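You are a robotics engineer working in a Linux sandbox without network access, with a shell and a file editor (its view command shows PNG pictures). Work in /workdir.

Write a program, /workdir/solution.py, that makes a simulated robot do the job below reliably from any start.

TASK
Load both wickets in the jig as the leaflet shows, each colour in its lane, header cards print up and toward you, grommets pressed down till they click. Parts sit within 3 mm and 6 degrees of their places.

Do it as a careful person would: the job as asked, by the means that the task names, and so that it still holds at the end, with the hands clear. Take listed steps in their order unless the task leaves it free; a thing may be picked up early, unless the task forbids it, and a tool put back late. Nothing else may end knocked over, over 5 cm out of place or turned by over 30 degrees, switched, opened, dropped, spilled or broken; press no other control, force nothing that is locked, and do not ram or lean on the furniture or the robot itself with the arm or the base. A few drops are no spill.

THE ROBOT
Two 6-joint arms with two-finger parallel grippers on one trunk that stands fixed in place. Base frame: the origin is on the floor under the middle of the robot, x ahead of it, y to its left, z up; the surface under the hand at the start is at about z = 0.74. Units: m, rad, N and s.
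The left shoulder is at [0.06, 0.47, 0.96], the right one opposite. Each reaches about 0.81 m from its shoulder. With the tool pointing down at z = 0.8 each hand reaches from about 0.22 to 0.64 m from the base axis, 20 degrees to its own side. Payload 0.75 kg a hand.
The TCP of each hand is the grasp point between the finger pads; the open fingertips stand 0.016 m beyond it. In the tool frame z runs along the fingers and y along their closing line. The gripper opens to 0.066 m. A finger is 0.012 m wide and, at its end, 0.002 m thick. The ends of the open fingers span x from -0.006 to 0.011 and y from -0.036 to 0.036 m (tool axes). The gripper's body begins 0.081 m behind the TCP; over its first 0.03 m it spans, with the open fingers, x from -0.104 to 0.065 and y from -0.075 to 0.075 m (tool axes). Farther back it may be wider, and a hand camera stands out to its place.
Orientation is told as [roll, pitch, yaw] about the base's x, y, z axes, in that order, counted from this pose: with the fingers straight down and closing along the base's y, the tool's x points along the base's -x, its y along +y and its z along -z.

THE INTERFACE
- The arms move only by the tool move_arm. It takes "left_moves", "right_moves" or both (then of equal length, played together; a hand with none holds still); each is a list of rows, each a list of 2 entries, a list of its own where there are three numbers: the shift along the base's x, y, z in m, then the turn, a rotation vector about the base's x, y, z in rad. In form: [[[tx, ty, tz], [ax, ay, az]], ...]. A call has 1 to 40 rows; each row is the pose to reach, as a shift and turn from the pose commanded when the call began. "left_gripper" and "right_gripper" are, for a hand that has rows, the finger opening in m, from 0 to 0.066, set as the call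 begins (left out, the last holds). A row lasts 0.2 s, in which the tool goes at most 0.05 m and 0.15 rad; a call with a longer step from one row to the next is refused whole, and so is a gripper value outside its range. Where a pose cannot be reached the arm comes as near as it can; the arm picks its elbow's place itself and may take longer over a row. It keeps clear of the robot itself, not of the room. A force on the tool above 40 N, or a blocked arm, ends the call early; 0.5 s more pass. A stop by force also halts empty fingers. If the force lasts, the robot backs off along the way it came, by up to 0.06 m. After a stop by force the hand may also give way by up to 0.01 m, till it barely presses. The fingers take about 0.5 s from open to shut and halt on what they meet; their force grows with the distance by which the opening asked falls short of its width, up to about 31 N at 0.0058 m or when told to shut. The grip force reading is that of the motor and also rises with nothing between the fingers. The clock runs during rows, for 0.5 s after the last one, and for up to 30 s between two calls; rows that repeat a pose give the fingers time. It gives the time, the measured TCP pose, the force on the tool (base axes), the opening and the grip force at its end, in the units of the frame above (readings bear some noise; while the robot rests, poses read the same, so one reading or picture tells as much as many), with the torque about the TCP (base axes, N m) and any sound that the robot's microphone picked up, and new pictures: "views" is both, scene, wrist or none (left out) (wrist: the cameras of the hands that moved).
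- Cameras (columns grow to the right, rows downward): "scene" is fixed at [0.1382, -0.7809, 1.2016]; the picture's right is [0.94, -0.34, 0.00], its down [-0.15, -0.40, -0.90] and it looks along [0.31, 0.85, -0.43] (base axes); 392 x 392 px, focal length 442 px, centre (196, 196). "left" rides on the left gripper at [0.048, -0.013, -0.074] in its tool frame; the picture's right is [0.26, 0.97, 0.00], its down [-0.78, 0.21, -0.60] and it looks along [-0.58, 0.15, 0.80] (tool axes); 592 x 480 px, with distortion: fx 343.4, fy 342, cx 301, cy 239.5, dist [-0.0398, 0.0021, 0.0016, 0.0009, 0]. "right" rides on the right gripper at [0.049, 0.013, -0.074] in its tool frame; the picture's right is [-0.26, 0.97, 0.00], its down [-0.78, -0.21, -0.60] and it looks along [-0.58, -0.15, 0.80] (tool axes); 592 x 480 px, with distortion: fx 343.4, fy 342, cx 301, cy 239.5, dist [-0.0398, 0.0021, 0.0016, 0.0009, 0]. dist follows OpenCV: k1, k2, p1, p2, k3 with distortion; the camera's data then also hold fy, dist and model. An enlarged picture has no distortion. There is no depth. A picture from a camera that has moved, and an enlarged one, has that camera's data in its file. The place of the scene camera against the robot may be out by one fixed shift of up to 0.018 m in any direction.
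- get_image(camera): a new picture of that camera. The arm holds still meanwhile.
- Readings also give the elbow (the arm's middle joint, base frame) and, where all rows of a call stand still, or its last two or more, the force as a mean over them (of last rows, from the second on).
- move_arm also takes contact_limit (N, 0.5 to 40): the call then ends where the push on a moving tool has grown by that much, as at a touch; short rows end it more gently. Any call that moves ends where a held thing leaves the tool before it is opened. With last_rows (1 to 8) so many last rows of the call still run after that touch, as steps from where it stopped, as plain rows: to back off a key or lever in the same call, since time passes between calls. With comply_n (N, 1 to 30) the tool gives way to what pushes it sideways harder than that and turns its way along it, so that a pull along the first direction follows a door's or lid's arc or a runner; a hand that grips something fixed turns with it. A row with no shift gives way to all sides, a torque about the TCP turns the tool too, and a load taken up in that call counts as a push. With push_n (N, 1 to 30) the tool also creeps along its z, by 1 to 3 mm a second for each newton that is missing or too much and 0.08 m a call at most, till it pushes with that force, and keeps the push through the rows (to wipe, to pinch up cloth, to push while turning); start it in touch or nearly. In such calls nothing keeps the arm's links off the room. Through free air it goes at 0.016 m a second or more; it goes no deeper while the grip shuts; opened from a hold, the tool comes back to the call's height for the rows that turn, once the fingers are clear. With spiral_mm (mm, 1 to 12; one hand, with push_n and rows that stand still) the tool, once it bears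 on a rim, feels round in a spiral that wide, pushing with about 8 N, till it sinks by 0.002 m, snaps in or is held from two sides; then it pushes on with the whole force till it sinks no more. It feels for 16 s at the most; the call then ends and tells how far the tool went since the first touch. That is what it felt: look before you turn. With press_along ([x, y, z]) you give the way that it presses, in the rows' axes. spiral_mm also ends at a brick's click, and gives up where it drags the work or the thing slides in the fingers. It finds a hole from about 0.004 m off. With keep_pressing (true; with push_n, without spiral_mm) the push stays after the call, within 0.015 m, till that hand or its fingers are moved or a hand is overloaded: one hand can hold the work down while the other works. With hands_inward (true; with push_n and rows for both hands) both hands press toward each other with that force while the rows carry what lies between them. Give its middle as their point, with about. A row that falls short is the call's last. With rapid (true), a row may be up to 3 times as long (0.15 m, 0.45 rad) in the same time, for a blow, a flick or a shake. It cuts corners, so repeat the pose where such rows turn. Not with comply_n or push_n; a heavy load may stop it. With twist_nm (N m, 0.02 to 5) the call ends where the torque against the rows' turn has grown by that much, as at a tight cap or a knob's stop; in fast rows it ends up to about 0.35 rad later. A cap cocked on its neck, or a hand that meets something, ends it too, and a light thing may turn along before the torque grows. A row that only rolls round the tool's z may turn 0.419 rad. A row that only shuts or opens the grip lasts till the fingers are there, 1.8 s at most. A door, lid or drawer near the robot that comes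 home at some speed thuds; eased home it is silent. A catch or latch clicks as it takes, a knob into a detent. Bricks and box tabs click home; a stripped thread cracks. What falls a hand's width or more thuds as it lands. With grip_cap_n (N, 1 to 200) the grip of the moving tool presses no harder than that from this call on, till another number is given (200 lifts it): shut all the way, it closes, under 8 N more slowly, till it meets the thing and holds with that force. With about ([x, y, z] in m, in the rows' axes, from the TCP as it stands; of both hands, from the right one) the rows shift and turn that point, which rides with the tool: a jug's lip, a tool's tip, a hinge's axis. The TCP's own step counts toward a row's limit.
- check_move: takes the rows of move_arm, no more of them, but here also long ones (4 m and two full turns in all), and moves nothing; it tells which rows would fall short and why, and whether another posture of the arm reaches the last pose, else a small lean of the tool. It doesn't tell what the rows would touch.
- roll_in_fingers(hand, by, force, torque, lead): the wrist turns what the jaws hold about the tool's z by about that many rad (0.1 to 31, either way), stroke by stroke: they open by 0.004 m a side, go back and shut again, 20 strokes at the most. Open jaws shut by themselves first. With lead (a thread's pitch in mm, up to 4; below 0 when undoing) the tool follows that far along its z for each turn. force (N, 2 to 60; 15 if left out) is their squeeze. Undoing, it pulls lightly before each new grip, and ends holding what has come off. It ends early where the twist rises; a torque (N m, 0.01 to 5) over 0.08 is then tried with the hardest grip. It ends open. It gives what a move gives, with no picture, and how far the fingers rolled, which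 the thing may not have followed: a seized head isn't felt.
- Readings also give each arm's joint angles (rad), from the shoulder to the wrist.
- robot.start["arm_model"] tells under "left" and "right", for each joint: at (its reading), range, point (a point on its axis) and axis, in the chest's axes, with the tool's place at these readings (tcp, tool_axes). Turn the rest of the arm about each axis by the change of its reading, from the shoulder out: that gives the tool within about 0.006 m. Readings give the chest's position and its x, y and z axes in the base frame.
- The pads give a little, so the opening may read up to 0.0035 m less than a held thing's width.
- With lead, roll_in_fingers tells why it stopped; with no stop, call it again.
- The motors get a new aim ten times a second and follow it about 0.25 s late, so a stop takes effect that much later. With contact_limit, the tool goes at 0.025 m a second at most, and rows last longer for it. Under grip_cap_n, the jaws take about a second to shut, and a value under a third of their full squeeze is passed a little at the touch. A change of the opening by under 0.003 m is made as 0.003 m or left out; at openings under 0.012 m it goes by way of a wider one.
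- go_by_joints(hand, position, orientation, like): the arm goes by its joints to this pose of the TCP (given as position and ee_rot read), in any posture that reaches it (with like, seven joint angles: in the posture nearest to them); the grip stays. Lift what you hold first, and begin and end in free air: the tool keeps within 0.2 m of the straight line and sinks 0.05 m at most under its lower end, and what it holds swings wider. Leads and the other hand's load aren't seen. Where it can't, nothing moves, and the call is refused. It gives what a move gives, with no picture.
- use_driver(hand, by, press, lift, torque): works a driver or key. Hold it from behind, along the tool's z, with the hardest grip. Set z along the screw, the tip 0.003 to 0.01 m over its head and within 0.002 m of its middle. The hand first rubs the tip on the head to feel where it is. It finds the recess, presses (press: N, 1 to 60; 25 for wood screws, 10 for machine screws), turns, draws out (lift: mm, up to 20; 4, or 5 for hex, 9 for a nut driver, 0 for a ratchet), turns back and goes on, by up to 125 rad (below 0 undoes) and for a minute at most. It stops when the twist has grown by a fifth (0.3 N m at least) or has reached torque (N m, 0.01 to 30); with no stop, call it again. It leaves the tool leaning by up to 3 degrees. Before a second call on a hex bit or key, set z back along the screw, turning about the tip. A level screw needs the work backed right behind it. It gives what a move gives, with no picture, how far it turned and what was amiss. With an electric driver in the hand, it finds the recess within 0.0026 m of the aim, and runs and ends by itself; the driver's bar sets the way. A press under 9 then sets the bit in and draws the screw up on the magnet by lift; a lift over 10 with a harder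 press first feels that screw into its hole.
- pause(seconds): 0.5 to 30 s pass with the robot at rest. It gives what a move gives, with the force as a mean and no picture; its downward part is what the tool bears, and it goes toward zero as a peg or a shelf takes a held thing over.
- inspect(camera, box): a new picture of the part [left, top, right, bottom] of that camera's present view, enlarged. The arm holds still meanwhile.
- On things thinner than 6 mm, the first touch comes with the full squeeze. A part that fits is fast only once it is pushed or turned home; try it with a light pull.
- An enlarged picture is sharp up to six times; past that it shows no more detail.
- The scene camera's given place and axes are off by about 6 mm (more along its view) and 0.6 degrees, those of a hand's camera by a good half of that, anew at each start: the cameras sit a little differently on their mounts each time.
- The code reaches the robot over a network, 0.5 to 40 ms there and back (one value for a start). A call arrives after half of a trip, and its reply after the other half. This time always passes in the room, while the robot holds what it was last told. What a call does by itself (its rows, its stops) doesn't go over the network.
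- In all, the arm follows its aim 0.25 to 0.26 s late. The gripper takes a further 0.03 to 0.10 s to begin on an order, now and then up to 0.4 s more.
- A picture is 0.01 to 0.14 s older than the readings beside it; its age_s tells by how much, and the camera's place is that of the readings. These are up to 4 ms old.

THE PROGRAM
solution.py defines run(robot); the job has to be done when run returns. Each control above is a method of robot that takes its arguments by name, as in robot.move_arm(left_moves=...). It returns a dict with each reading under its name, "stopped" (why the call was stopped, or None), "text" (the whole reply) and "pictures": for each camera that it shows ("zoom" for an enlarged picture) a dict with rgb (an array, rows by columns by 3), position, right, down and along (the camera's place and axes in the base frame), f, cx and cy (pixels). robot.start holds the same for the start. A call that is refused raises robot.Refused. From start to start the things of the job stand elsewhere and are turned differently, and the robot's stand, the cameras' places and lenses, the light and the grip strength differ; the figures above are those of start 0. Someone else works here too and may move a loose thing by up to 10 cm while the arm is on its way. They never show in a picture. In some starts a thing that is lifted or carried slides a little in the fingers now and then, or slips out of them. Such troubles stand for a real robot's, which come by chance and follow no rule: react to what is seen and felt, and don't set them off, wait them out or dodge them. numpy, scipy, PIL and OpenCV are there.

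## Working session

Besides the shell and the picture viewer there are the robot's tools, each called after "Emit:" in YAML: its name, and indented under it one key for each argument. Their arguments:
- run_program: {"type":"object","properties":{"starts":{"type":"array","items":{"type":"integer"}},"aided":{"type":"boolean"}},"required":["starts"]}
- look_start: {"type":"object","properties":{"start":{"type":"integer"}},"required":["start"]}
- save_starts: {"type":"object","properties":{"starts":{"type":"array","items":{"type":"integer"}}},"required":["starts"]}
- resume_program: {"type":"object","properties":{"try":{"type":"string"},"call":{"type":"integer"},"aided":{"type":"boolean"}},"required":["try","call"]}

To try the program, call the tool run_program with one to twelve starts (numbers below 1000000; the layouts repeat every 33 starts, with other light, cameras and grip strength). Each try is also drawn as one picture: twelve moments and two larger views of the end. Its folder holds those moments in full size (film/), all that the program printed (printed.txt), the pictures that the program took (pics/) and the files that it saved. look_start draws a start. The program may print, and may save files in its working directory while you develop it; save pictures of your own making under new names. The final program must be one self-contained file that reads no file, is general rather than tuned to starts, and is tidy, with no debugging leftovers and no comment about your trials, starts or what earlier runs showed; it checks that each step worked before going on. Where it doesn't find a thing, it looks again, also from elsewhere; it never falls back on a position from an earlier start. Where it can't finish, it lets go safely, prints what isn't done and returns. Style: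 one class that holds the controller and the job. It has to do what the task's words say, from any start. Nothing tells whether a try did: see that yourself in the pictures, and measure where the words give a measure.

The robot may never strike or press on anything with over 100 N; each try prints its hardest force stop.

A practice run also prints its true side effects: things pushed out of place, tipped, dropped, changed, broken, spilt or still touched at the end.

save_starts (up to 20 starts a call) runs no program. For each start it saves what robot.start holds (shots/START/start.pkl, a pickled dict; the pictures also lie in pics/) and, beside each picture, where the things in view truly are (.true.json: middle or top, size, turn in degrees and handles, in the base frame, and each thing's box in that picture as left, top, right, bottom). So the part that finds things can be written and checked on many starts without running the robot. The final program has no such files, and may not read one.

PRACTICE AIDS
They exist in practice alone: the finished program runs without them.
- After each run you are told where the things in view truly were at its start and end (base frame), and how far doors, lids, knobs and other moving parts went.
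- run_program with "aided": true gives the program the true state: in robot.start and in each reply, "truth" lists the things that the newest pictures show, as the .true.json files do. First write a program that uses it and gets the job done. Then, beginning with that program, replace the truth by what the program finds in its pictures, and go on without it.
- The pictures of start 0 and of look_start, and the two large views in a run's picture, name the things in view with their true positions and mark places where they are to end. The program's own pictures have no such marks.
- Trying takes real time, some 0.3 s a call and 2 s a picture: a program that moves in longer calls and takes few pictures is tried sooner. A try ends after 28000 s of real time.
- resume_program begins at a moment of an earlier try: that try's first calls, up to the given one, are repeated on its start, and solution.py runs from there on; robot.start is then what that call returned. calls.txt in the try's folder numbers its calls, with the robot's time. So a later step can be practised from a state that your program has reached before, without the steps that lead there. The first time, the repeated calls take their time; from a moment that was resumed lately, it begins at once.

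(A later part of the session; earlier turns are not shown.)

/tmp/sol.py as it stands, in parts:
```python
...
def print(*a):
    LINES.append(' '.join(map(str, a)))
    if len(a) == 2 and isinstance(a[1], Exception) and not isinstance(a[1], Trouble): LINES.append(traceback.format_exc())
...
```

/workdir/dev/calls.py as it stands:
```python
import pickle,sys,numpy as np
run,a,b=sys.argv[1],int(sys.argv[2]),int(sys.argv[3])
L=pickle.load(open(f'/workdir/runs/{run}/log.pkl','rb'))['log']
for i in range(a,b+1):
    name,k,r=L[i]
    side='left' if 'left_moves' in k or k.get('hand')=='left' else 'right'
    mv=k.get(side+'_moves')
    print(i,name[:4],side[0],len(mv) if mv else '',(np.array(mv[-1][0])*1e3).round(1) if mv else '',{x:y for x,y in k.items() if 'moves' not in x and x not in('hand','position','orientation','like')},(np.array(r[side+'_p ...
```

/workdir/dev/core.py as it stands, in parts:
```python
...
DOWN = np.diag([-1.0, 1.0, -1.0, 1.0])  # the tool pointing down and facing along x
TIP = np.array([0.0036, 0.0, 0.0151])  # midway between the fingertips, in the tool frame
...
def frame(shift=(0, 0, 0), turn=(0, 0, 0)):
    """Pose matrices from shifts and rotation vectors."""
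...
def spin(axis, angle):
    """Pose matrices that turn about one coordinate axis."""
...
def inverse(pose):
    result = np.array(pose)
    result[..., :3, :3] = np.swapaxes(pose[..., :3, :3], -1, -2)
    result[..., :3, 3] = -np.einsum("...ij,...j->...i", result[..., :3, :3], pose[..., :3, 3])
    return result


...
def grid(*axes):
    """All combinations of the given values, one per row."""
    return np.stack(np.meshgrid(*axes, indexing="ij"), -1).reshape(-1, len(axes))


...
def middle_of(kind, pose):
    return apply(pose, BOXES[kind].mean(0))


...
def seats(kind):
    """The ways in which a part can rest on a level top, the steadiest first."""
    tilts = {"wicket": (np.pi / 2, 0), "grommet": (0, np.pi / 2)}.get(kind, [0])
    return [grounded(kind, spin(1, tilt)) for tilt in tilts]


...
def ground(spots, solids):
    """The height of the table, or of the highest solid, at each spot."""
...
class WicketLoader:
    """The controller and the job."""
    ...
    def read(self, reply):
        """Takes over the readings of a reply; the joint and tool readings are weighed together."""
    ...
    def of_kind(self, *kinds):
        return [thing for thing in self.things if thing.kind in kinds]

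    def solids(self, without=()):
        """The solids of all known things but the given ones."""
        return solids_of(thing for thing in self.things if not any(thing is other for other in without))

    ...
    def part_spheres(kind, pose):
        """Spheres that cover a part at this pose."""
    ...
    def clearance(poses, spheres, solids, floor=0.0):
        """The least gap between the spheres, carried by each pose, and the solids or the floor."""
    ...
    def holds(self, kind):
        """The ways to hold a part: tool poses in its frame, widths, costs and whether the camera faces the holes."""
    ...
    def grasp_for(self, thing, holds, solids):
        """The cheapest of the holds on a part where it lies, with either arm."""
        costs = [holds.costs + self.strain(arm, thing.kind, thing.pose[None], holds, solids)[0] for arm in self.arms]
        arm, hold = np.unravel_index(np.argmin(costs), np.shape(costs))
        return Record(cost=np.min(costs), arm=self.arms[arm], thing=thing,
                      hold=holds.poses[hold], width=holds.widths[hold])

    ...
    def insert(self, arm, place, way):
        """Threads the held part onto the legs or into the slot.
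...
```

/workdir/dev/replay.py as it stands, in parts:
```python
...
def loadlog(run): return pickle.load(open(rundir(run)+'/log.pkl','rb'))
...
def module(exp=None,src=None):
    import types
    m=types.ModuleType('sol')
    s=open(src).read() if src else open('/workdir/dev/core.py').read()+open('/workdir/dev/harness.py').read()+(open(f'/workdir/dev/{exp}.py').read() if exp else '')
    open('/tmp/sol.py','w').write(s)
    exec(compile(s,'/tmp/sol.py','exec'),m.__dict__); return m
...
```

View /workdir/dev/t.png

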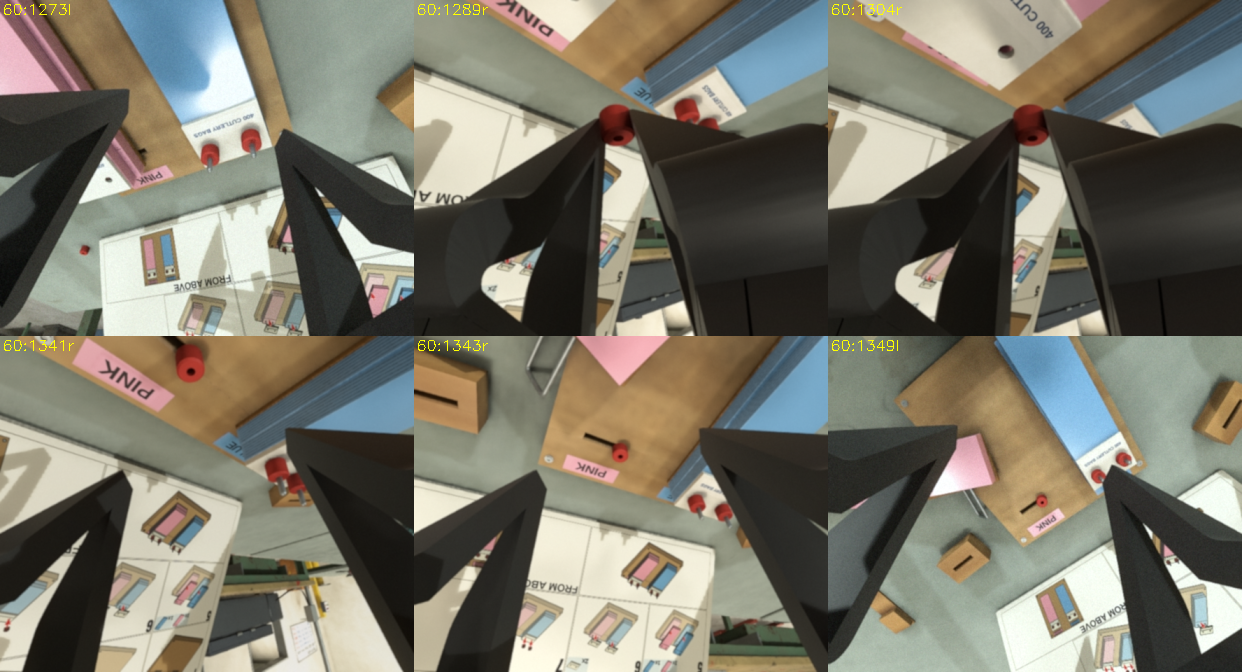

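```bash
cd /workdir && cat dev/replay.py | head -50; cat dev/judge.py | head -40; cat dev/e12.py
```

```text
import pickle, glob, sys, cv2, numpy as np
sys.path.insert(0,'/workdir/dev')
from util import mont
def rundir(run): return glob.glob(f'/workdir/runs/{run}')[0]
import functools, os
@functools.cache
def loadlog(run): return pickle.load(open(rundir(run)+'/log.pkl','rb'))
@functools.cache
def names(run):
    files=sorted({int(os.path.basename(f).split('_')[0]) for f in glob.glob(rundir(run)+'/pics/*.png')})
    ns=[i for i,l in enumerate(loadlog(run)['log']) if l[2].get('pictures')]
    assert len(ns)==len(files),(len(ns),len(files))
    return dict(zip(ns,files))
def picture(run,n,cam):
    return cv2.imread(f'{rundir(run)}/pics/{names(run)[n]:03d}_{cam}.png')[:,:,::-1].copy()
def reply(run,log,n):
    r=dict(log[n][2]); r['pictures']={k:dict(p,rgb=picture(run,n,k)) for k,p in r.get('pictures',{}).items()}; return r
class End(BaseException): pass
class Fake:
    offline=True
    class Refused(Exception): pass
    def __init__(s,run,stop=None):
        s.run=run; s.log=loadlog(run)['log']; s.i=0; s.start=reply(run,s.log,0); s.stop=stop or len(s.log)-1
    def __getattr__(s,name):
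        def g(**k):
            s.i+=1
            if s.i>s.stop or s.log[s.i][0]!=name: raise End(f'end at {s.i} {name}')
            if 'refused' in s.log[s.i][2]: raise s.Refused(s.log[s.i][2]['refused'])
            return reply(s.run,s.log,s.i)
        return g
def module(exp=None,src=None):
    import types
    m=types.ModuleType('sol')
    s=open(src).read() if src else open('/workdir/dev/core.py').read()+open('/workdir/dev/harness.py').read()+(open(f'/workdir/dev/{exp}.py').read() if exp else '')
    open('/tmp/sol.py','w').write(s)
    exec(compile(s,'/tmp/sol.py','exec'),m.__dict__); return m
def showfits(m,run,idx,cols=3,size=None,crop=None,fn='/workdir/dev/t.png',guess=False):
    D=loadlog(run); st=reply(run,D['log'],0); arms={s:m.WicketLoader.describe_arm(s,st) for s in m.SIDES}; ims=[];lab=[]
    for i in idx:
        f=D['fits'][i]
        for n,side,cam,focal,centre in f['views'][-2:]:
            im=cv2.remap(picture(run,n,side),*arms[side].rectify,cv2.INTER_CUBIC); v=m.Record(camera=cam,focal=focal,centre=centre)
            z=1
            if crop:
                c=m.project(v,m.apply(m.inverse(cam)@f['pose'],crop[1] if len(crop)>1 else m.BOXES[f['kind']].mean(0))); z=400/crop[0]
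                M=np.array([[z,0,200-z*c[0]],[0,z,200-z*c[1]]]); im=cv2.warpAffine(im,M,(400,400),flags=cv2.INTER_CUBIC); v.focal=focal*z; v.centre=centre*z+M[:,2]
            if guess: m.draw(v,f['kind'],f['guess'],im=im,col=(255,255,0))
            ims.append(m.draw(v,f['kind'],f['pose'],im=im)); lab.append('#%d [%d] %s %.2f'%(i,n,f['kind'],f['support']))
    mont(ims,cols,fn=fn,size=size,labels=lab)
import sys,glob,pickle,json,numpy as np,re,os
J=json.load(open('/workdir/dev/jigs.json')); J.update({'3':(.48,.15),'4':(.48,-.1)})
def judge(d):
    s=int(d.split('start')[-1]); x,y=J[str(s%33)]
    log=pickle.load(open(d+'/log.pkl','rb'))['log']; L=open(d+'/dev.txt').read().split('\n')
    P=[]
    for side,col in((.052,'blue'),(-.052,'pink')):
        P+=[('wicket',x,y+side,.786),('backing',x-.077,y+side,.768),(col,x-.077,y+side,.777),(col,x-.077,y+side,.791),('header',x-.005,y+side,.8),('grommet',x,y+side+.016,.808),('grommet',x,y+side-.016,.808)]
    out=[];worst=0
    for k,*c in P:
        got=None
        for l in log[::-1]:
            T=[t for t in (l[2].get('truth') or []) if k in t['name'] and np.linalg.norm((np.subtract(t['centre'],c))*(1,1,2.5))<.015] if l[2].get('pictures') else []
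            if T: got=T[0]; break
        if not got: out.append('NO '+k); continue
        e=np.subtract(got['centre'],c)*1e3; yaw=(got['yaw']+180)%180-90 if k!='grommet' else 0; worst=max(worst,np.linalg.norm(e))
        if np.linalg.norm(e)>2.1 or abs(yaw)>3 or got['tilt']>3: out.append('%s%s y%.0f t%.0f'%(k,e.round(),yaw,got['tilt']))
    n=lambda w:sum(w in l for l in L)
    print(os.path.basename(d),'calls',len(log),'worst %.1f'%worst,out,'picks',n('PICK'),'threads',n('thread x'),'snaps',n('snap'),'troubles',n('Trouble'),[l[:150] for l in L if l.startswith(('Not done','Giving','Traceback'))])
for a in sys.argv[1:]:
    for d in sorted(glob.glob(f'/workdir/runs/{a}*'),key=lambda d:int(d.split('start')[-1])):
        if os.path.exists(d+'/log.pkl'): judge(d)
VERBOSE = ()
class Enough(BaseException): pass
def experiment(job):
    job.verbose = False; old = job.recover; job.patience = 30
    r = np.random.default_rng(int(1e4 * abs(job.robot.start['left_position'][0])))
    job.drops = {int(r.integers(10, 12)): [r.uniform(.1, 1)], int(r.integers(12, 14)): [r.uniform(.5, 1)]}
    def recover():
        if sum('SHOVE' in x or x.startswith('Trouble') for x in LINES) > 14: raise Enough
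        old()
    job.recover = recover
    with suppress(Enough): job.run()
    job.robot.get_image(camera='scene')
```

```bash
cd /workdir && cat > dev/moved.py <<'E'
import sys; sys.path.insert(0,'/workdir/dev')
from replay import *
run=sys.argv[1]; lo=int(sys.argv[2]); pat=sys.argv[3:]
last={}
for n,l in enumerate(loadlog(run)['log']):
    if not l[2].get('pictures'): continue
    for t in l[2].get('truth') or []:
        if not any(p in t['name'] for p in pat): continue
        c=np.array(t['centre'])*1e3; k=t['name']
        key=min([q for q in last if q[0]==k],key=lambda q:np.linalg.norm(last[q][0]-c),default=None)
        if key is None or np.linalg.norm(last[key][0]-c)>1.5 :
            if n>=lo: print(n,k,c.round(),'yaw',t['yaw'],'tilt',t['tilt'])
            last[(k,len(last))]=(c,n)
E
python dev/moved.py 050_start60 900 wicket | head -20; python dev/calls.py 050_start60 1069 1084 | cut -c1-170;  python dev/calls.py 050_start60 1145 1180 | cut -c1-170
```

```text
1160 wire wicket [437.  25. 768.] yaw -65.0 tilt 90
1343 wire wicket [420. -10. 755.] yaw -102.0 tilt 90
1069 move l 1 [0. 0. 0.] {'views': 'wrist'} [453.8  54.1 888.2] [6.8, -6.7, -1.7] 66.0 0.0 
1070 move l 18 [  8.4  37.5 -77.4] {'left_gripper': 0.0} [464.   90.1 830.4] [1.0, 0.0, 2.2] 0.0 25.0 
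1071 move l 5 [ -1.4   1.3 -13.1] {} [462.7  91.4 816.5] [0.0, -1.4, 1.1] 0.0 25.9 
1072 move l 1 [0. 0. 0.] {'views': 'wrist'} [462.6  91.5 816.3] [1.7, -0.9, 2.7] 0.0 26.3 
1073 move l 1 [0. 0. 0.] {'views': 'wrist'} [462.4  91.6 816. ] [1.6, -0.1, 2.9] 0.0 25.0 
1074 move l 3 [0. 0. 0.] {'grip_cap_n': 200, 'left_gripper': 0.0} [462.1  91.8 815.4] [0.5, -2.0, 1.6] 0.0 25.8 
1075 move l 4 [ 0.1 -0.  -5.9] {} [463.2  92.7 810.4] [0.4, -2.0, 1.4] 0.0 25.7 
1076 move l 6 [-0.  -0.1 -4.7] {} [462.8  92.7 806.8] [0.5, 0.4, 2.0] 0.0 26.2 
1077 move l 6 [-0.  -0.1 -5.3] {} [462.8  92.8 800.7] [1.2, -0.6, 2.3] 0.0 25.4 
1078 move l 2 [-0.7 -0.6 -0. ] {} [461.8  92.  800. ] [1.3, -2.0, 2.3] 0.0 25.4 
1079 move l 5 [-0.  -0.1 -3.5] {} [461.8  91.8 796.6] [-1.2, -0.2, 4.5] 0.0 25.7 
1080 move l 20 [-39.8  10.6   0.1] {'push_n': 4} [437.9  98.4 783.9] [10.7, -7.8, 6.6] 0.0 26.0 
1081 move l 20 [-16.9   3.3   0. ] {'push_n': 4} [425.3 101.  783.9] [11.2, -7.9, 8.7] 0.0 26.1 
1082 go_b l   {} [424.8 101.2 784. ] [-0.6, 1.5, -0.1] 0.0 25.8 
1083 move l 3 [0. 0. 0.] {'grip_cap_n': 200, 'left_gripper': 0.014} [420.6  95.5 784.8] [-0.6, -0.2, -0.3] 13.8 0.0 
1084 move l 3 [ 2.7 -2.9 13.5] {} [426.6  98.7 791.4] [4.4, -4.5, -3.7] 13.9 0.0 
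1145 move l 2 [ 0.5 -0.5  0.3] {} [448.4  88.5 801. ] [-0.7, 1.5, 0.4] 0.0 25.6 
1146 move l 2 [1.3 0.5 0.2] {} [451.1  88.1 801.2] [2.2, -0.6, 1.1] 0.0 25.4 
1147 move l 2 [-0.7  0.7 -0.3] {} [450.2  87.7 801.1] [-0.7, 0.3, 1.1] 0.0 25.6 
1148 move l 2 [-0.   1.  -0.3] {} [450.1  88.9 799.8] [0.5, -1.5, 1.0] 0.0 24.8 
1149 move l 5 [-0.1 -0.3 -2.6] {} [449.1  89.7 798.2] [0.4, 1.8, 1.7] 0.0 26.1 
1150 move l 4 [-0.  -0.  -1.1] {} [449.1  89.8 798. ] [-0.5, 0.1, 1.8] 0.0 25.5 
1151 move l 20 [40.1  9.4 -0. ] {'push_n': 4} [477.9  88.3 783.5] [-14.1, 7.7, 7.3] 0.0 25.9 
1152 move l 20 [11.9 11.6  0. ] {'push_n': 4} [477.9  87.7 783.2] [-14.7, 3.0, 4.0] 0.0 26.0 
1153 move l 20 [12.  12.4  0. ] {'push_n': 4} [477.9  87.7 783.2] [-19.5, 2.5, 3.0] 0.0 26.2 
1154 move l 20 [12.2 12.6  0. ] {'push_n': 4} [477.6  88.1 783.2] [-23.8, 1.3, 4.0] 0.0 25.8 
1155 go_b l   {} [474.9  84.8 783.2] [2.1, -3.3, 2.5] 0.0 25.1 
1156 move l 3 [0. 0. 0.] {'grip_cap_n': 200, 'left_gripper': 0.014} [472.1  80.8 783.9] [1.8, -3.6, -0.7] 13.9 0.0 
1157 move l 3 [ 3.  -2.5 14.5] {} [475.3  82.6 788.8] [3.4, -4.0, -4.5] 13.9 0.1 
1158 move l 9 [-0.7  1.3 44.8] {} [476.7  88.  832.9] [0.9, -0.7, -4.0] 13.9 0.0 
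1159 move l 3 [0. 0. 0.] {'grip_cap_n': 200, 'left_gripper': 0.066} [478.1  88.1 835. ] [-1.0, 0.7, -3.3] 66.0 0.0 
1160 move l 1 [0. 0. 0.] {'views': 'wrist'} [478.2  88.  835.4] [0.2, -0.1, -4.0] 66.0 0.1 
1161 move l 14 [-30.3  13.6 -25.4] {'left_gripper': 0.0} [454.7  97.3 829.5] [-0.9, 0.1, 2.4] 0.0 23.8 
1162 move l 5 [ -1.7   1.4 -12.8] {} [452.2  99.3 814.7] [0.1, 0.7, 1.2] 0.0 24.2 
1163 move l 1 [0. 0. 0.] {'views': 'wrist'} [452.1  99.4 814.5] [-0.3, 0.5, 1.3] 0.0 23.6 
1164 move l 5 [ 4.5 -2.3 17.6] {} [451.4  98.3 817.1] [4.2, -4.2, -3.0] 0.0 23.9 
1165 move l 1 [0. 0. 0.] {'views': 'wrist'} [451.4  98.3 817.3] [4.0, -4.8, -2.4] 0.0 24.1 
1166 move l 3 [0. 0. 0.] {'grip_cap_n': 200, 'left_gripper': 0.0} [451.5  98.4 817.6] [3.4, -5.8, -2.6] 0.0 24.1 
1167 move l 5 [ -0.6   3.2 -24. ] {} [453.5  99.7 807.5] [1.1, -1.3, 2.3] 0.0 23.9 
1168 move l 5 [ 0.  -0.  -2.5] {} [453.8  99.3 806.2] [-0.1, 0.4, 2.3] 0.0 23.7 
1169 move l 6 [ 0.3  0.1 -5.1] {} [454.3  99.2 802.2] [0.5, -0.3, 2.0] 0.0 24.0 
1170 move l 2 [-0.6 -0.2 -0. ] {} [454.   99.2 801.3] [-1.2, 1.2, 1.3] 0.0 23.9 
1171 move l 6 [ 0.1 -0.2 -5.5] {} [454.2  99.6 796.2] [0.2, 0.3, 2.5] 0.0 23.8 
1172 move l 20 [-40.1  -9.4   0. ] {'push_n': 4} [430.9  97.7 784.2] [8.6, -4.6, 4.7] 0.0 23.6 
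1173 move l 20 [-17.6  -8.1  -0. ] {'push_n': 4} [427.9  97.2 784.4] [11.5, -1.0, 7.9] 0.0 24.1 
1174 move l 20 [-14.7  -8.   -0. ] {'push_n': 4} [417.2  93.4 784.4] [10.4, 1.8, 7.8] 0.0 23.8 
1175 move l 20 [-4.1 -4.6 -0. ] {'push_n': 4} [407.3  88.2 784.4] [6.6, 3.9, 5.0] 0.0 24.3 
1176 go_b l   {} [404.1  86.  784.3] [-1.6, 0.7, -0.7] 0.0 23.9 
1177 move l 3 [0. 0. 0.] {'grip_cap_n': 200, 'left_gripper': 0.014} [406.4  87.9 784.6] [1.3, -1.9, -1.2] 13.9 0.0 
1178 move l 3 [ 2.5 -3.2 13.5] {} [407.   86.9 789.6] [0.0, -1.4, -4.0] 13.9 0.1 
1179 move l 9 [-0.5  1.6 45. ] {} [408.5  86.3 834.1] [0.8, -1.1, -5.0] 13.9 0.0 
1180 move l 3 [0. 0. 0.] {'grip_cap_n': 200, 'left_gripper': 0.066} [409.8  84.2 838.3] [5.5, -7.0, -1.4] 65.6 0.0 
```

```bash
cd /workdir && grep -n "DROP\|drop" runs/050_start64/dev.txt runs/050_start49/dev.txt runs/050_start60/dev.txt| cut -c1-160; tail -52 runs/050_start64/dev.txt | grep -v best_fit | cut -c1-170; echo; tail -60 runs/050_start49/dev.txt | grep -v best_fit | cut -c1-170
```

```text
runs/050_start64/dev.txt:48:  [835] DROP grommet [ 35. 155. 137.]
runs/050_start64/dev.txt:50:Trouble: dropped
runs/050_start64/dev.txt:61:  [1013] DROP grommet [ 59. -16. 138.]
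runs/050_start64/dev.txt:63:Trouble: dropped
runs/050_start49/dev.txt:45:  [794] DROP grommet [ 29.  61. 140.]
runs/050_start49/dev.txt:47:Trouble: dropped
runs/050_start60/dev.txt:54:  [894] DROP grommet [  7.  20. 139.]
runs/050_start60/dev.txt:55:Trouble: dropped
  [1068] shove [ 69.4 -17.1   2.8] [-9.2, 1.9, 4.8]
  [1069] shove [ 71.4 -15.2   2.1] [-12.1, -2.7, 8.4]
  [1070] shove [ 71.4 -13.7   1.9] [-8.0, -11.3, 6.9]
  [1071] STOPPED stopped in row 16 (left hand): the arm was blocked (hand on something outside); the commanded pose is now the measured one
  [1071] shove [ 70.4 -14.3   2.1] [-5.6, 2.9, 1.0]
  [1077] shoved (-1.9 0.9 0.2|0.0 -0.1 -0.0)
[1077] SHOVE
Trouble: the grommet isn't where it was
  [1099] FOUND grommet [ 53. -23.   5.] y173 t6 true[-0. -0.  2.] y-40 t11
[1099] SHOVE
  [1115] shove [68.5 -8.3  1.6] [-11.6, 2.3, 6.5]
  [1116] shove [69.5 -8.1  1.5] [-13.1, -2.8, 6.8]
  [1117] shove [71.4 -7.1  1.6] [-16.8, -9.3, 8.0]
  [1118] STOPPED stopped in row 10 (left hand): the arm was blocked (hand on something outside); the commanded pose is now the measured one
  [1118] shove [72.  -5.9  1.6] [7.2, -4.1, -0.6]
  [1124] shoved (1.3 0.3 0.7|0.1 -0.0 -0.0)
[1124] SHOVE
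  [1144] shove [ 71.1 -16.2   1.8] [-8.5, 2.6, 6.7]
  [1145] shove [ 71.8 -15.9   1.8] [-10.0, -3.2, 6.7]
  [1146] shove [ 71.9 -14.7   1.9] [-12.6, -7.3, 7.1]
  [1147] STOPPED stopped in row 20 (left hand): the arm was blocked (hand on something outside); the commanded pose is now the measured one
  [1147] shove [ 70.8 -14.8   2.1] [-7.3, 3.5, 0.2]
Trouble: the grommet isn't where it was
  [1165] FOUND grommet [ 58. -46.   5.] y-158 t3 true[0. 0. 1.] y-40 t180
[1165] SHOVE
  [1186] shove [ 80.8 -37.7   6.2] [-9.1, 8.5, 1.3]
  [1187] shove [ 80.2 -37.    2.3] [-5.3, 4.3, 2.3]
  [1188] shove [ 81.5 -37.8   2.5] [-0.9, 1.0, 1.7]
  [1189] shove [ 81.3 -37.8   1.8] [1.2, -1.0, 6.4]
  [1195] shoved (0.5 -0.9 0.6|0.0 0.0 0.0)
[1195] SHOVE
  [1207] shove [ 80.1 -38.3   6.5] [-9.6, 8.5, 1.3]
  [1208] shove [ 80.5 -37.9   4.5] [-5.3, 5.3, 2.1]
  [1209] shove [ 81.7 -38.2   4.3] [1.8, -0.6, 2.3]
  [1210] shove [ 81.  -37.7   1.7] [2.2, -3.9, 9.1]
  [1216] shoved (0.5 -0.0 0.1|0.0 0.0 -0.0)
[1216] SHOVE
  [1228] shove [ 72.7 -47.6  12.3] [-5.7, 5.6, 2.6]
  [1229] shove [ 73.2 -47.8  11.9] [-7.2, 6.6, 6.5]
  [1230] shove [ 74.3 -47.9  11.4] [-9.4, 8.0, 6.0]
  [1231] shove [ 74.7 -47.9  11.2] [-4.3, 2.2, 5.9]
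Trouble: the grommet isn't where it was
  [1249] FOUND grommet [ 4. 43. 74.] y46 t8 true[-0.  0. -1.] y194 t8
[1249] PICK grom l c1.1 y-120 l15 at(0,0,7)
  [1266] STOPPED stopped in row 8 (left hand): the held thing left the tool; the commanded pose is now the measured one
Trouble: the left arm was stopped: stopped in row 8 (left hand): the held thing left the tool; the commanded pose is now the measured one

  [832] FOUND grommet [28. 61. 30.] y174 t5 true[-0. -0.  2.] y261 t0
[832] SHOVE
Trouble: the grommet isn't where it was
  [956] FOUND grommet [28. 61. 31.] y177 t5 true[ 0. -0.  1.] y261 t0
[956] SHOVE
  [972] shove [55.  75.2 21.7] [-10.3, 6.3, 1.5]
  [973] shove [55.1 75.2 19.9] [3.1, -0.9, 0.7]
  [974] shove [55.1 75.2 18.5] [-4.2, 3.2, 2.1]
  [975] shove [56.  76.  11.1] [10.4, -6.0, 1.7]
Trouble: the grommet isn't where it was
[1081] PICK grom r c3.4 y45 l30 at(0,0,6)
  [1128] thread x24 (-0.5 0.6 -5.2)
  [1151] thread x16 (0.4 -1.2 -7.2)
  [1188] seated [2.3 3.9 1. ] s0.53 true[ 2.  2. -1.] y63 t0 
[1188] PICK AGAIN grommet
Trouble: the grommet isn't where it was
[1193] PICK grom r c3.3 y75 l-30 at(0,0,6)
  [1237] thread x25 (-0.3 -0.5 -7.5)
  [1265] seated [-0.2 -0.4  1.2] s0.79 true[ 0.  0. -1.] y114 t0 snap
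Trouble: no grommet was found
Trouble: no grommet was found
Trouble: no grommet was found
Trouble: no grommet was found
Trouble: no grommet was found
Trouble: no grommet was found
Trouble: no grommet was found
Trouble: no grommet was found
```

```bash
cd /workdir && cat dev/harness.py | cut -c1-220; cat dev/e9.py dev/ckpt.py dev/build.py
```

```text
# ======================= DEV HARNESS =======================
import pickle, time, traceback, sys
np.set_printoptions(precision=4, suppress=True, linewidth=200)
class Tap:
    """logs all calls; pictures are stored in the run's pics folder anyway"""
    def __init__(s, robot):
        s._r = robot; s.start = robot.start; s.Refused = robot.Refused; s.log = [('start', {}, s.strip(robot.start))]
    def strip(s, r):
        d = dict(r); d['pictures'] = {k: {a: b for a, b in p.items() if a != 'rgb'} for k, p in r.get('pictures', {}).items()}
        return d
    def __getattr__(s, name):
        f = getattr(s._r, name)
        def g(**k):
            try: r = f(**k)
            except s.Refused as e:
                s.log.append((name, k, {'refused': str(e)})); print('REFUSED', name, e); raise
            s.log.append((name, k, s.strip(r)))
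            if r.get('stopped'): print('  [%d] STOPPED' % (len(s.log) - 1), r['stopped'])
            odd = [x[:120] for x in r.get('text', '').split('\n') if x and not x.startswith(('left', 'right', 'chest', 'time', 'truth', 'stopped', 'stops so far', 'force stops', 'taken', 'heard: snap'))]
            if odd: print('  [%d] TEXT' % (len(s.log) - 1), odd)
            return r
        return g
def draw(view, kind, pose, solids=np.zeros((0, 6, 4)), im=None, col=(0, 255, 0)):
    if im is None: im = np.ascontiguousarray(np.clip(view.image * (0.6 + 0.4 * view.free[..., None]), 0, 255).astype('u1'))
    P, D = WicketLoader.visible_edges(view, kind, pose, solids, 5)
    for u in project(view, apply(inverse(view.camera) @ pose, P)):
        if abs(u).max() < 2000: cv2.circle(im, (int(u[0] + .5), int(u[1] + .5)), 0, col, -1)
    return im
def desc(r):
    h=r.hold; x=-h[:3,0]; tip=apply(h,TIP)
    yaw=np.degrees(np.arctan2(-h[0,1],h[1,1])); lean=np.degrees(np.arcsin(x[2]))
    return '%s %s c%.1f y%.0f l%.0f at(%.0f,%.0f,%.0f)%s'%(r.thing.kind[:4],r.arm.side[0],r.cost,yaw,lean,*(tip*1e3),'' if r.spot is None else ' VIA(%.0f,%.0f,%.0f,%.0f)'%(*(r.spot[:3,3]*1e3),np.degrees(heading(r.spot)))
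def six(T):
    d=twist(T); return '(%.1f %.1f %.1f|%.1f %.1f %.1f)'%(*(d[:3]*1e3),*np.degrees(d[3:]))
class Dev(WicketLoader):
    verbose = True
    fits = None
    def n(s): return len(s.robot.log) - 1
    def look(s, arm):
        v = super().look(arm); v.n = s.n(); return v
    def locate(s, kind, guess, views, spread, *a, **k):
        t = time.time(); f = super().locate(kind, guess, views, spread, *a, **k)
        if s.fits is None: s.fits = []
        s.fits.append(dict(kind=kind, guess=guess, pose=f.pose, support=f.support, views=[(v.n, v.arm.side, v.camera.copy(), v.focal, v.centre) for v in views]))
        if s.verbose:
            print('  [%d] #%d %s %s s%.2f n%d c%.1f %s' % (s.n(), len(s.fits) - 1, sys._getframe(1).f_code.co_name[:9], kind[:4], f.support, f.count, f.colour, six(inverse(guess) @ f.pose)))
        return f
    def truth_of(s, thing):
        if getattr(s, 'slot', None) is None: s.slot = inverse(s.arms[0].base)[:3, 3]; s.slot = np.array([0.48 if s.slot[0] < 0.505 else 0.53, round(s.slot[1] / 0.05) * 0.05, 0.74])
        key = {'holder': 'holder', 'leaflet': 'leaflet', 'rest': 'rest'}.get(thing.kind, thing.kind)
        c = s.slot + middle_of(thing.kind, thing.pose)
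        for l in s.robot.log[::-1]:
            if l[2].get('pictures'):
                T = [t for t in l[2].get('truth') or [] if key in t['name']]
                if T:
                    t = min(T, key=lambda t: length(c - t['centre'])); return 'true%s y%.0f t%.0f' % (((t['centre'] - c) * 1e3).round(), t['yaw'] + 90, t['tilt'])
                return ''
        return ''
    def add(s, kind, pose, astray=False):
        t = super().add(kind, pose, astray)
        if astray: print('  [%d] FOUND' % s.n(), kind, (middle_of(kind, pose) * 1e3).round(), 'y%.0f t%.0f' % (np.degrees(heading(pose)), np.degrees(np.arccos(pose[2, 2]))), s.truth_of(t))
        return t
    def best_fit(s, kind, views, area):
        t = time.time(); n = len(s.fits or []); f = super().best_fit(kind, views, area)
        print('  [%d] best_fit %s %.0fs #%d' % (s.n(), kind, time.time() - t, n), ' '.join('%.2f' % f['support'] for f in s.fits[n:]), '-> %.2f' % f.support if f else '')
        s.extra = getattr(s, 'extra', None) or []
        s.extra.append(dict(kind=kind, area=area, views=[(v.n, v.arm.side, v.q, v.opening) for v in views], things=[dict(vars(t)) for t in s.things], places=[(p.kind, p.pose) for p in s.places if not p.thing],
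                            arms=[{k: getattr(a, k) for k in ('base', 'offsets', 'mount', 'table_colour')} for a in s.arms]))
        return f
    def fill(s, place):
        s.verbose = place.kind in VERBOSE; s.at = [p is place for p in s.places].index(True)
        return super().fill(place)
    def travel(s, arm, goal, opening=None):
        drops = s.__dict__.setdefault('drops', {k: list(v) for k, v in globals().get('DROPS', {}).items()}); at = getattr(s, 'at', None)
        if arm.held and drops.get(at):
            share = drops[at].pop(0); follow = s.follow
            def cut(arm, wp, stride, opening):
                wp = np.array(wp); path = np.vstack([np.linspace(a, b, 20) for a, b in zip(wp, wp[1:])])
                d = np.cumsum(np.append(0, length(np.diff(s.tool(arm, path)[:, :2, 3], axis=0)) + 1e-5))
                follow(arm, list(path[:max(2, np.searchsorted(d, share * d[-1]))][::5]), stride)
            s.follow = cut
            try: super().travel(arm, goal, opening)
            finally: del s.follow
            print('  [%d] DROP' % s.n(), arm.held.kind, (middle_of(arm.held.kind, arm.held.pose) * 1e3).round())
            s.set_fingers(arm, min(arm.opening + 0.012, OPEN)); s.set_fingers(arm, 0)
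            raise Trouble('dropped')
        super().travel(arm, goal, opening)
    def grasp(s, r):
        print('[%d] PICK' % s.n(), desc(r) if hasattr(r, 'spot') else 'AGAIN ' + r.thing.kind); return super().grasp(r)
    def shows_print(s, view, header):
        r = super().shows_print(view, header)
        spots = grid(np.linspace(-0.016, -0.012, 5), np.linspace(-0.018, 0.018, 73), [BOXES["header"][1, 2]])
        pixels = project(view, apply(inverse(view.camera) @ header.pose, spots)).reshape(5, -1, 2)
        shades = np.log(sample(view.image, pixels)[..., 0] + 4)
        print("  [%d] PRINT %.3f %.2f" % (s.n(), np.percentile(abs(shades - cv2.blur(shades, (9, 1))), 60), sample(view.free, pixels).mean()))
        if globals().get('FLIP') and not getattr(s, 'flipped', 0): s.flipped = 1; return False
        return r
    def put_down(s, arm, spot):
        print('  [%d] put_down' % s.n(), six(spot)); super().put_down(arm, spot)
    def shove(s, thing):
        p = thing.pose; print('[%d] SHOVE' % s.n()); super().shove(thing); print('  [%d] shoved' % s.n(), six(inverse(p) @ thing.pose))
    def seat(s, arm, place):
        t = arm.held; super().seat(arm, place); f = s.fits[-1]
        print('  [%d] seated' % s.n(), ((middle_of(t.kind, t.pose) - middle_of(t.kind, place.pose)) * 1e3).round(1), 's%.2f' % f['support'], s.truth_of(t), 'snap' * t.snapped)
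    def thread(s, arm, mouth):
        n = s.n(); super().thread(arm, mouth)
        print('  [%d] thread x%d (%.1f %.1f %.1f)' % (s.n(), s.n() - n, *((arm.held.pose - mouth)[:3, 3] * 1e3)))
    def lower(s, arm, pose):
        n = s.n(); super().lower(arm, pose)
        if s.verbose: print('  [%d] lower x%d (%.1f %.1f %.1f)' % (s.n(), s.n() - n, *((arm.held.pose - pose)[:3, 3] * 1e3)), s.reply[arm.side + '_wrist_force'])
    def follow(s, arm, *a, **k):
        super().follow(arm, *a, **k); who = sys._getframe(1).f_code.co_name
        if s.verbose and who == 'press' or who == 'shove': print('  [%d] %s' % (s.n(), who), ((arm.held.pose[:3, 3] if arm.held else apply(s.tool(arm), TIP)) * 1e3).round(1), s.reply[arm.side + '_wrist_force'])
    def read(s, reply):
        r = super().read(reply)
        if sys._getframe(1).f_code.co_name == 'shove': print('  [%d] shove' % s.n(), (apply(s.tool(s.active), TIP) * 1e3).round(1), s.reply[s.active.side + '_wrist_force'])
        return r
    def set_fingers(s, arm, o, *a):
        super().set_fingers(arm, o, *a)
        if s.verbose and o == 0: print('  [%d] shut %.1f mm %.0f N' % (s.n(), arm.opening * 1e3, s.reply[arm.side + '_grip_force']))
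_print = print; LINES = []
def print(*a):
    LINES.append(' '.join(map(str, a)))
    if len(a) == 2 and isinstance(a[1], Exception) and not isinstance(a[1], Trouble): LINES.append(traceback.format_exc())
def restore(tap):
    import base64, zlib
    states = [pickle.loads(zlib.decompress(base64.b64decode(x))) for x in STATE]
    state = min(states, key=lambda d: sum(length(a.q - np.array(tap.start[a.side + '_joint angles'])[a.joints] * a.signs) for a in d['arms']))
    job = Dev.__new__(Dev); job.__dict__.update(state); job.robot = tap; job.failures = (Trouble, tap.Refused, ValueError, IndexError, cv2.error); job.drops = {}; job.flipped = 1
    for arm in job.arms: arm.rectify = Dev.describe_arm(arm.side, job.start0).rectify
    job.read(tap.start); job.get_ready = lambda: None
    fill = job.fill; job.fill = lambda place: bool(place.thing) or fill(place)
    return job
def run(robot):
    tap = Tap(robot); job = restore(tap) if 'STATE' in globals() else Dev(tap); t = time.time(); LINES.clear()
    try: experiment(job)
    except Exception: print(traceback.format_exc()); _print(LINES[-1][-600:])
    finally:
        if type(robot).__name__ == 'Fake': _print('\n'.join(LINES))
    _print('real %.0f s' % (time.time() - t), [x[:70] for x in LINES if x.startswith(('Trouble', 'Giving', 'Not done', 'Done'))][:8])
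    if type(robot).__name__ != 'Fake':
        open('dev.txt', 'w').write('\n'.join(LINES) + '\n')
        pickle.dump(dict(log=tap.log, fits=job.fits, extra=getattr(job, 'extra', None)), open('log.pkl', 'wb'))
    return job
VERBOSE = ()
class Enough(BaseException): pass
def experiment(job):
    job.verbose = False; old = job.recover; job.patience = 25; first = sum(bool(p.thing) for p in job.places)
    def recover():
        if sum('SHOVE' in x or x.startswith('Trouble') for x in LINES) > 9 or job.places[1].thing: raise Enough
        old()
    job.recover = recover
    with suppress(Enough): job.run()
    job.robot.get_image(camera='scene')
import sys,io,contextlib,base64,zlib,copy; sys.path.insert(0,'/workdir/dev')
from replay import *
run,call=sys.argv[1],int(sys.argv[2]); m=module(src=rundir(run)+'/solution.py')
old=m.WicketLoader.recover
def recover(s):
    if s.n()>=call:
        d={k:v for k,v in s.__dict__.items() if k not in ('robot','fits','reply','get_ready','fetch_grommet','fill','recover','follow','extra','failures')}
        if 'start0' not in d:
            st=s.robot.start; d['start0']=dict(st,pictures={k:dict(p,rgb=np.zeros(p['rgb'].shape,'u1')) for k,p in st['pictures'].items()})
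        for a in s.arms: a.rectify=None; a.sightings=[]
        for l in s.lanes: l.views=[]
        open(f'/workdir/dev/state_{run}_{s.n()}.txt','w').write(base64.b64encode(zlib.compress(pickle.dumps(d))).decode())
        sys.stderr.write(f'checkpoint {run}_{s.n()}\n'); raise End
    old(s)
m.WicketLoader.recover=recover
with contextlib.redirect_stdout(io.StringIO()):
    try: m.run(Fake(run))
    except End as e: sys.stderr.write(str(e))
import sys
s=open('/workdir/dev/core.py').read()
if len(sys.argv)>1: s+=open('/workdir/dev/harness.py').read()+open(f'/workdir/dev/{sys.argv[1]}.py').read()
if len(sys.argv)>2: s+='\nSTATE=%r\n'%[open(f'/workdir/dev/state_{a}.txt').read() for a in sys.argv[2:]]
compile(s,'solution.py','exec'); open('/workdir/solution.py','w').write(s); print('built',len(s.splitlines()),'lines')
```

```bash
cd /workdir && sed -n 545,612p dev/core.py; sed -n 150,218p dev/core.py; (python dev/ckpt.py 050_start49 800 & python dev/ckpt.py 050_start60 900 & python dev/ckpt.py 050_start64 1015 & wait); ls dev/state_050*
```

```text
    def set_fingers(self, arm, opening, squeeze=200):
        self.follow(arm, [arm.command] * 3, opening=opening, grip_cap_n=squeeze)

    # ---------------------------------------------------------------- collisions

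    def of_kind(self, *kinds):
        return [thing for thing in self.things if thing.kind in kinds]

    def solids(self, without=()):
        """The solids of all known things but the given ones."""
        return solids_of(thing for thing in self.things if not any(thing is other for other in without))

    @staticmethod
    def hand_spheres(opening):
        """Spheres (x, y, z, radius) that cover the gripper, in the tool frame."""
        spheres = []
        for rise in (0.001, 0.004, 0.009, 0.015, 0.023, 0.033, 0.046, 0.062, 0.080):
            z = TIP[2] - rise
            front, rear, inner, outer = (np.interp(-z, -FINGER[:, 0], column) for column in FINGER[:, 1:].T)
            radius = (outer - inner) / 2
            for x, side in product(np.linspace(front + radius, rear - radius, 3), (1, -1)):
                spheres.append((x, side * (opening / 2 + inner + radius), z, radius))
        spheres += [(x, y, -0.096, 0.020) for x, y in grid((-0.014, 0.014), np.linspace(-0.061, 0.061, 7))]
        spheres += [(0.054, y, -0.083, 0.016) for y in (-0.015, 0, 0.015)] + [(0.035, 0, -0.09, 0.01)]
        spheres += [(x, y, -0.118, 0.025) for x, y in grid((-0.085, -0.06), (-0.008, 0.008))]
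        spheres += [(0, 0, z, 0.042) for z in (-0.135, -0.17, -0.205)]
        return np.array(spheres)

    @staticmethod
    def part_spheres(kind, pose):
        """Spheres that cover a part at this pose."""
        low, high = BOXES[kind]
        radius = (high - low).min() / 2
        spots = [np.linspace(a + radius, b - radius, 1 + int(np.ceil((b - a - 2 * radius) / 0.012 - 1e-6)))
                 for a, b in zip(low, high)]
        centres = apply(pose, grid(*spots))
        return np.column_stack([centres, np.full(len(centres), radius)])

    @staticmethod
    def clearance(poses, spheres, solids, floor=0.0):
        """The least gap between the spheres, carried by each pose, and the solids or the floor."""
        centres = apply(poses.astype(np.float32), spheres[:, :3])
        gap = centres[..., 2] - floor
        bounds = corners([centres.reshape(-1, 3).min(0), centres.reshape(-1, 3).max(0)])
        for solid in solids.astype(np.float32):
            if (bounds @ solid[:, :3].T + solid[:, 3]).min(0).max() < 0.07:
                gap = np.minimum(gap, np.maximum.reduce([centres @ plane[:3] + plane[3] for plane in solid]))
        return (gap - spheres[:, 3]).min(-1)

    def travel(self, arm, goal, opening=None):
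        """Goes through free air to these joint readings, rising as far as the way needs."""
        spheres = self.hand_spheres(max(arm.opening, opening or 0))
        if arm.held:
            spheres = np.vstack([spheres, self.part_spheres(arm.held.kind, arm.grip)])
        solids = self.solids(without=[arm.held])
        ends = self.tool(arm, np.array([arm.q, goal]))
        best = None
        for height in (0, 0.06, 0.09, 0.12, 0.15, 0.18, 0.22, 0.26):
            lifted = frame(np.outer(np.maximum(height - ends[:, 2, 3], 0), (0, 0, 1))) @ ends
            high = [q if np.allclose(pose, end) else self.joints_for(arm, pose)[0]
                    for q, pose, end in zip((arm.q, goal), lifted, ends)]
            gap = self.clearance(self.tool(arm, np.linspace(*high, 40)), spheres, solids).min()
            if best is None or gap > best[0] + 0.002:
                best = gap, high
            if gap > 0.025:
                break
        route = [arm.q, *best[1], goal]
        route = [q for last, q in zip(route, route[1:]) if abs(q - last).max() > 1e-6] + [goal]
    return apply(pose, BOXES[kind].mean(0))


def grounded(kind, pose):
    """A part's pose shifted till its middle is over the origin and it touches the ground."""
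    points = apply(pose, corners(BOXES[kind]))
    return frame(-np.append(points.mean(0)[:2], points[:, 2].min())) @ pose


def seats(kind):
    """The ways in which a part can rest on a level top, the steadiest first."""
    tilts = {"wicket": (np.pi / 2, 0), "grommet": (0, np.pi / 2)}.get(kind, [0])
    return [grounded(kind, spin(1, tilt)) for tilt in tilts]


def levelled(kind, pose):
    """A flat part's pose once its high side has come down."""
    points = apply(pose, corners(BOXES[kind]))
    return frame(np.append(points.mean(0)[:2], points[:, 2].min()), (0, 0, heading(pose))) @ seats(kind)[0]


def planes(points):
    """The six outward planes of a block whose eight corners are ordered as by corners()."""
    block, result = points.reshape(2, 2, 2, 3), []
    for axis, end in product(range(3), range(2)):
        face = block.take(end, axis).reshape(4, 3)
        normal = np.cross(face[3] - face[0], face[2] - face[1])
        normal *= np.sign(normal @ (face.mean(0) - points.mean(0))) / length(normal)
        result.append(np.append(normal, -(face @ normal).max()))
    return np.array(result)


def blocks(kind):
    """The corners of the convex blocks that make up a thing."""
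    points = corners(BOXES[kind])
    if kind == "leaflet":
        points[:4, 0] = points[:4, 2] / np.tan(LEAFLET_SLOPE)
    if kind == "rest":
        return [points] + [grid(rib, BOXES[kind][:, 1], (0, REST_TOP)) for rib in RIBS]
    if kind == "wicket":
        return [points * (1, LEG_RADIUS / points[-1, 1], 1) + (0, y, 0) for y in (LEG_Y, -LEG_Y)]
    return [points]


def solids_of(things):
    """The planes of all blocks of these things."""
    solids = [planes(apply(thing.pose, block)) for thing in things for block in blocks(thing.kind)]
    return np.array(solids).reshape(-1, 6, 4)


def finger_blocks(opening):
    """The corners of the blocks that make up both fingers, in the tool frame."""
    return np.array([[(cut[1 + i], side * (opening / 2 + cut[3 + j]), cut[0])
                      for i, j, cut in product(range(2), range(2), FINGER[n:n + 2])]
                     for n, side in product(range(len(FINGER) - 1), (1, -1))])


def hidden(eye, points, solids):
    """Which points lie behind any of the solids, as seen from the eye."""
    if not len(solids):
        return np.zeros(len(points), bool)
    height = solids[..., :3] @ eye + solids[..., 3]
    rate = np.einsum("spk,nk->nsp", solids[..., :3], points - eye)
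    crossing = -height / np.where(abs(rate) < 1e-12, 1e-12, rate)
    enter = np.where(rate < 0, crossing, 0).max(-1)
    leave = np.where(rate >= 0, crossing, 0.99).min(-1)
    return (enter < leave).any(-1)


dev/state_050_start49_836.txt
dev/state_050_start60_915.txt
dev/state_050_start64_1015.txtcheckpoint 050_start64_1015
checkpoint 050_start60_915
checkpoint 050_start49_836
```

```bash
cd /workdir && cat > dev/gmap.py <<'E'
import sys,base64,zlib; sys.path.insert(0,'/workdir/dev')
from replay import *
from multiprocessing import Pool
m=module(src='/workdir/dev/core.py'); globals().update({k:v for k,v in vars(m).items() if not k.startswith('__')})
def load(name):
    job=WicketLoader.__new__(WicketLoader); job.__dict__.update(pickle.loads(zlib.decompress(base64.b64decode(open(f'/workdir/dev/state_{name}.txt').read()))))
    for a in job.arms: a.shunned=[]; a.held=None
    job.things=[t for t in job.things if t.kind!='grommet' or t.placed]
    return job
def ball(job,thing):
    yaws,leans,rolls=grid(np.radians(np.arange(0,360,15)),np.radians(np.arange(-45,46,15)),np.radians([-20,0,20])).T
    tools=frame(middle_of('grommet',thing.pose)+(0,0,.001))@spin(2,yaws)@spin(1,-leans)@spin(0,rolls)@DOWN@frame(-TIP)
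    poses=inverse(thing.pose)@tools; along=abs(poses[:,2,1])
    widths=np.round(.012*along+.014*np.sqrt(1-along**2),3)
    return Record(poses=poses,widths=widths,costs=200*(widths-.012))
def one(a):
    name,x,y,lying=a; job=J[name]
    seat=seats('grommet')[lying]; z=ground(np.array([[x,y]]),job.solids(without=job.of_kind('wicket','leaflet')))[0]
    t=Record(kind='grommet',pose=frame((x,y,z),(0,0,(x*977+y*1377)%6.28))@seat)
    S=job.solids()
    if job.clearance(t.pose[None],job.part_spheres('grommet',np.eye(4))+(0,0,0,0.0005),S[:],floor=-1)[0]<-.0012: return ' '
    if job.grasp_for(t,H,S).cost<np.inf: return '.'
    return 'b' if job.grasp_for(t,(job.pinches(t) if hasattr(job,'pinches') else ball(job,t)),S).cost<np.inf else 'X'
if __name__=='__main__':
    J={n:load(n) for n in sys.argv[1:]}; H=list(J.values())[0].holds('grommet')
    xs=[.07,.06,.053,.035,.025,.008,-.01,-.025,-.06,-.12]; ys=np.array([.12,.108,.09,.07,.052,.035,.016,.008,0,-.008,-.016,-.035,-.052,-.07,-.09,-.108,-.12])
    with Pool(os.cpu_count()) as p:
      for n in J:
        print(n,'leaflet',[t.pose[:2,3].round(3) for t in J[n].of_kind('leaflet')],'base',inverse(J[n].arms[0].base)[:2,3].round(2))
        R=[np.array(p.map(one,[(n,x,y,l) for x in xs for y in ys])).reshape(len(xs),-1) for l in (0,1)]
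        for i,x in enumerate(xs): print('%4d |'%(x*1e3),' '.join(R[0][i]),'|',' '.join(R[1][i]),'|')
E
nproc; time OMP_NUM_THREADS=1 python dev/gmap.py 050_start49_836 050_start60_915 050_start64_1015
```

```text
2
050_start49_836 leaflet [array([ 0.175, -0.001])] base [ 0.52 -0.  ]
  70 | . . . . b b X X X X X b b b . . . | . b b b b b X X X X X b b b b b b |
  60 | . . b b X X X X X X X X X b b . . | b b b b X X X X X X X X X b b . b |
  53 | . . b X X X X X X X X X X X b . . | b b b X X X X X X X X X X X b . b |
  35 | . . . . b b . . . . . . b . . . . | b b . b b b b b b b b b b b . . b |
  25 | . . . b X X . . . . . X X b . . . | . b b b X X b . b b b X X b b b . |
   8 | . . .   .   . . . . . . .   . . . | b b b   . b b b b b b . . . b b b |
 -10 | . . .   . . . . . . . . . . . . . | b b .   . . b b b b b . b b . . b |
 -25 | . . . . . . . . . . . . . . . . . | b b b . . . b b b b b . . . b b . |
 -60 | . . . . . . . . . . . . . . . . . | b b . b . . b b b b b b . . . b b |
-120 | . . . . . . . . . . . . . . . . . | b b . . . . . b . b b . . . b . . |
050_start60_915 leaflet [array([ 0.129, -0.013])] base [0.47 0.09]
  70 | . . . . . . . . . . . . . . . . . | . b b . . b b b b b b . b b b b . |
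  60 | . . . . . . . . . . . . b X . . . | b b b b b b b b b b b b b b b . b |
  53 | . . . . . . . . . . X b b X b . . | b b b b b b b b b X X b b X b b b |
  35 | . . . . . . . . . . . . . . . . . | b . . b b . b . b b b b b b . . b |
  25 | . . . . . . . . . . . . b . . . . | . b b b b b b b b b b b b b b b b |
   8 | . . .   . . . . . . .   .   . . . | b b b   . b b b b b b . b . b b b |
 -10 | . . .   . . . . . . . . . . . . . | b b .   b . b b b b b . b . . . b |
 -25 | . . . . . . . . . . . . . . . . . | b b b . . . b b b b b . . . b b . |
 -60 | . . . . . . . . . . . . . . . . . | b . b . . . b b b b b b . . . b b |
-120 | . . . . . . . . . . . . . . . . . | b b . . . . b b b b b . . . b . b |
050_start64_1015 leaflet [array([0.19 , 0.031])] base [0.49 0.11]
  70 | . . . . . . . . . . . . . b . . . | . b b . . b b b b b b b b b b b . |
  60 | . . . . . . . . . . . . b X b . . | b b b b b b b b b b b b b X b . b |
  53 | . . . . . . . . . X X b X X b . . | b b b b b b b b b b b b X X b b b |
  35 | . . . . . . . . . . . . . . . . . | b . . b b . b b b b b b b b . . b |
  25 | . . . . . . . . . . . . b . . . . | . b b b b b b . b b b b b b b b . |
   8 | . . .   .   . . . . .   .   . . . | b b b   .   b b b b b . . . b b b |
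 -10 | . . .   .   . . . . . . . . . . . | b . .   b   b b b b b . b . . . b |
 -25 | . . . . . . . . . . . . . . . . . | b b b . . . b b b b b . . . b b . |
 -60 | . . . . . . . . . . . . . . . . . | b . b . . . b b b b b b . . . b b |
-120 | . . . . . . . . . . . . . . . . . | b b . . . . b b b b b . . . b . b |
real	0m14.103s
user	0m27.063s
sys	0m0.079s
```

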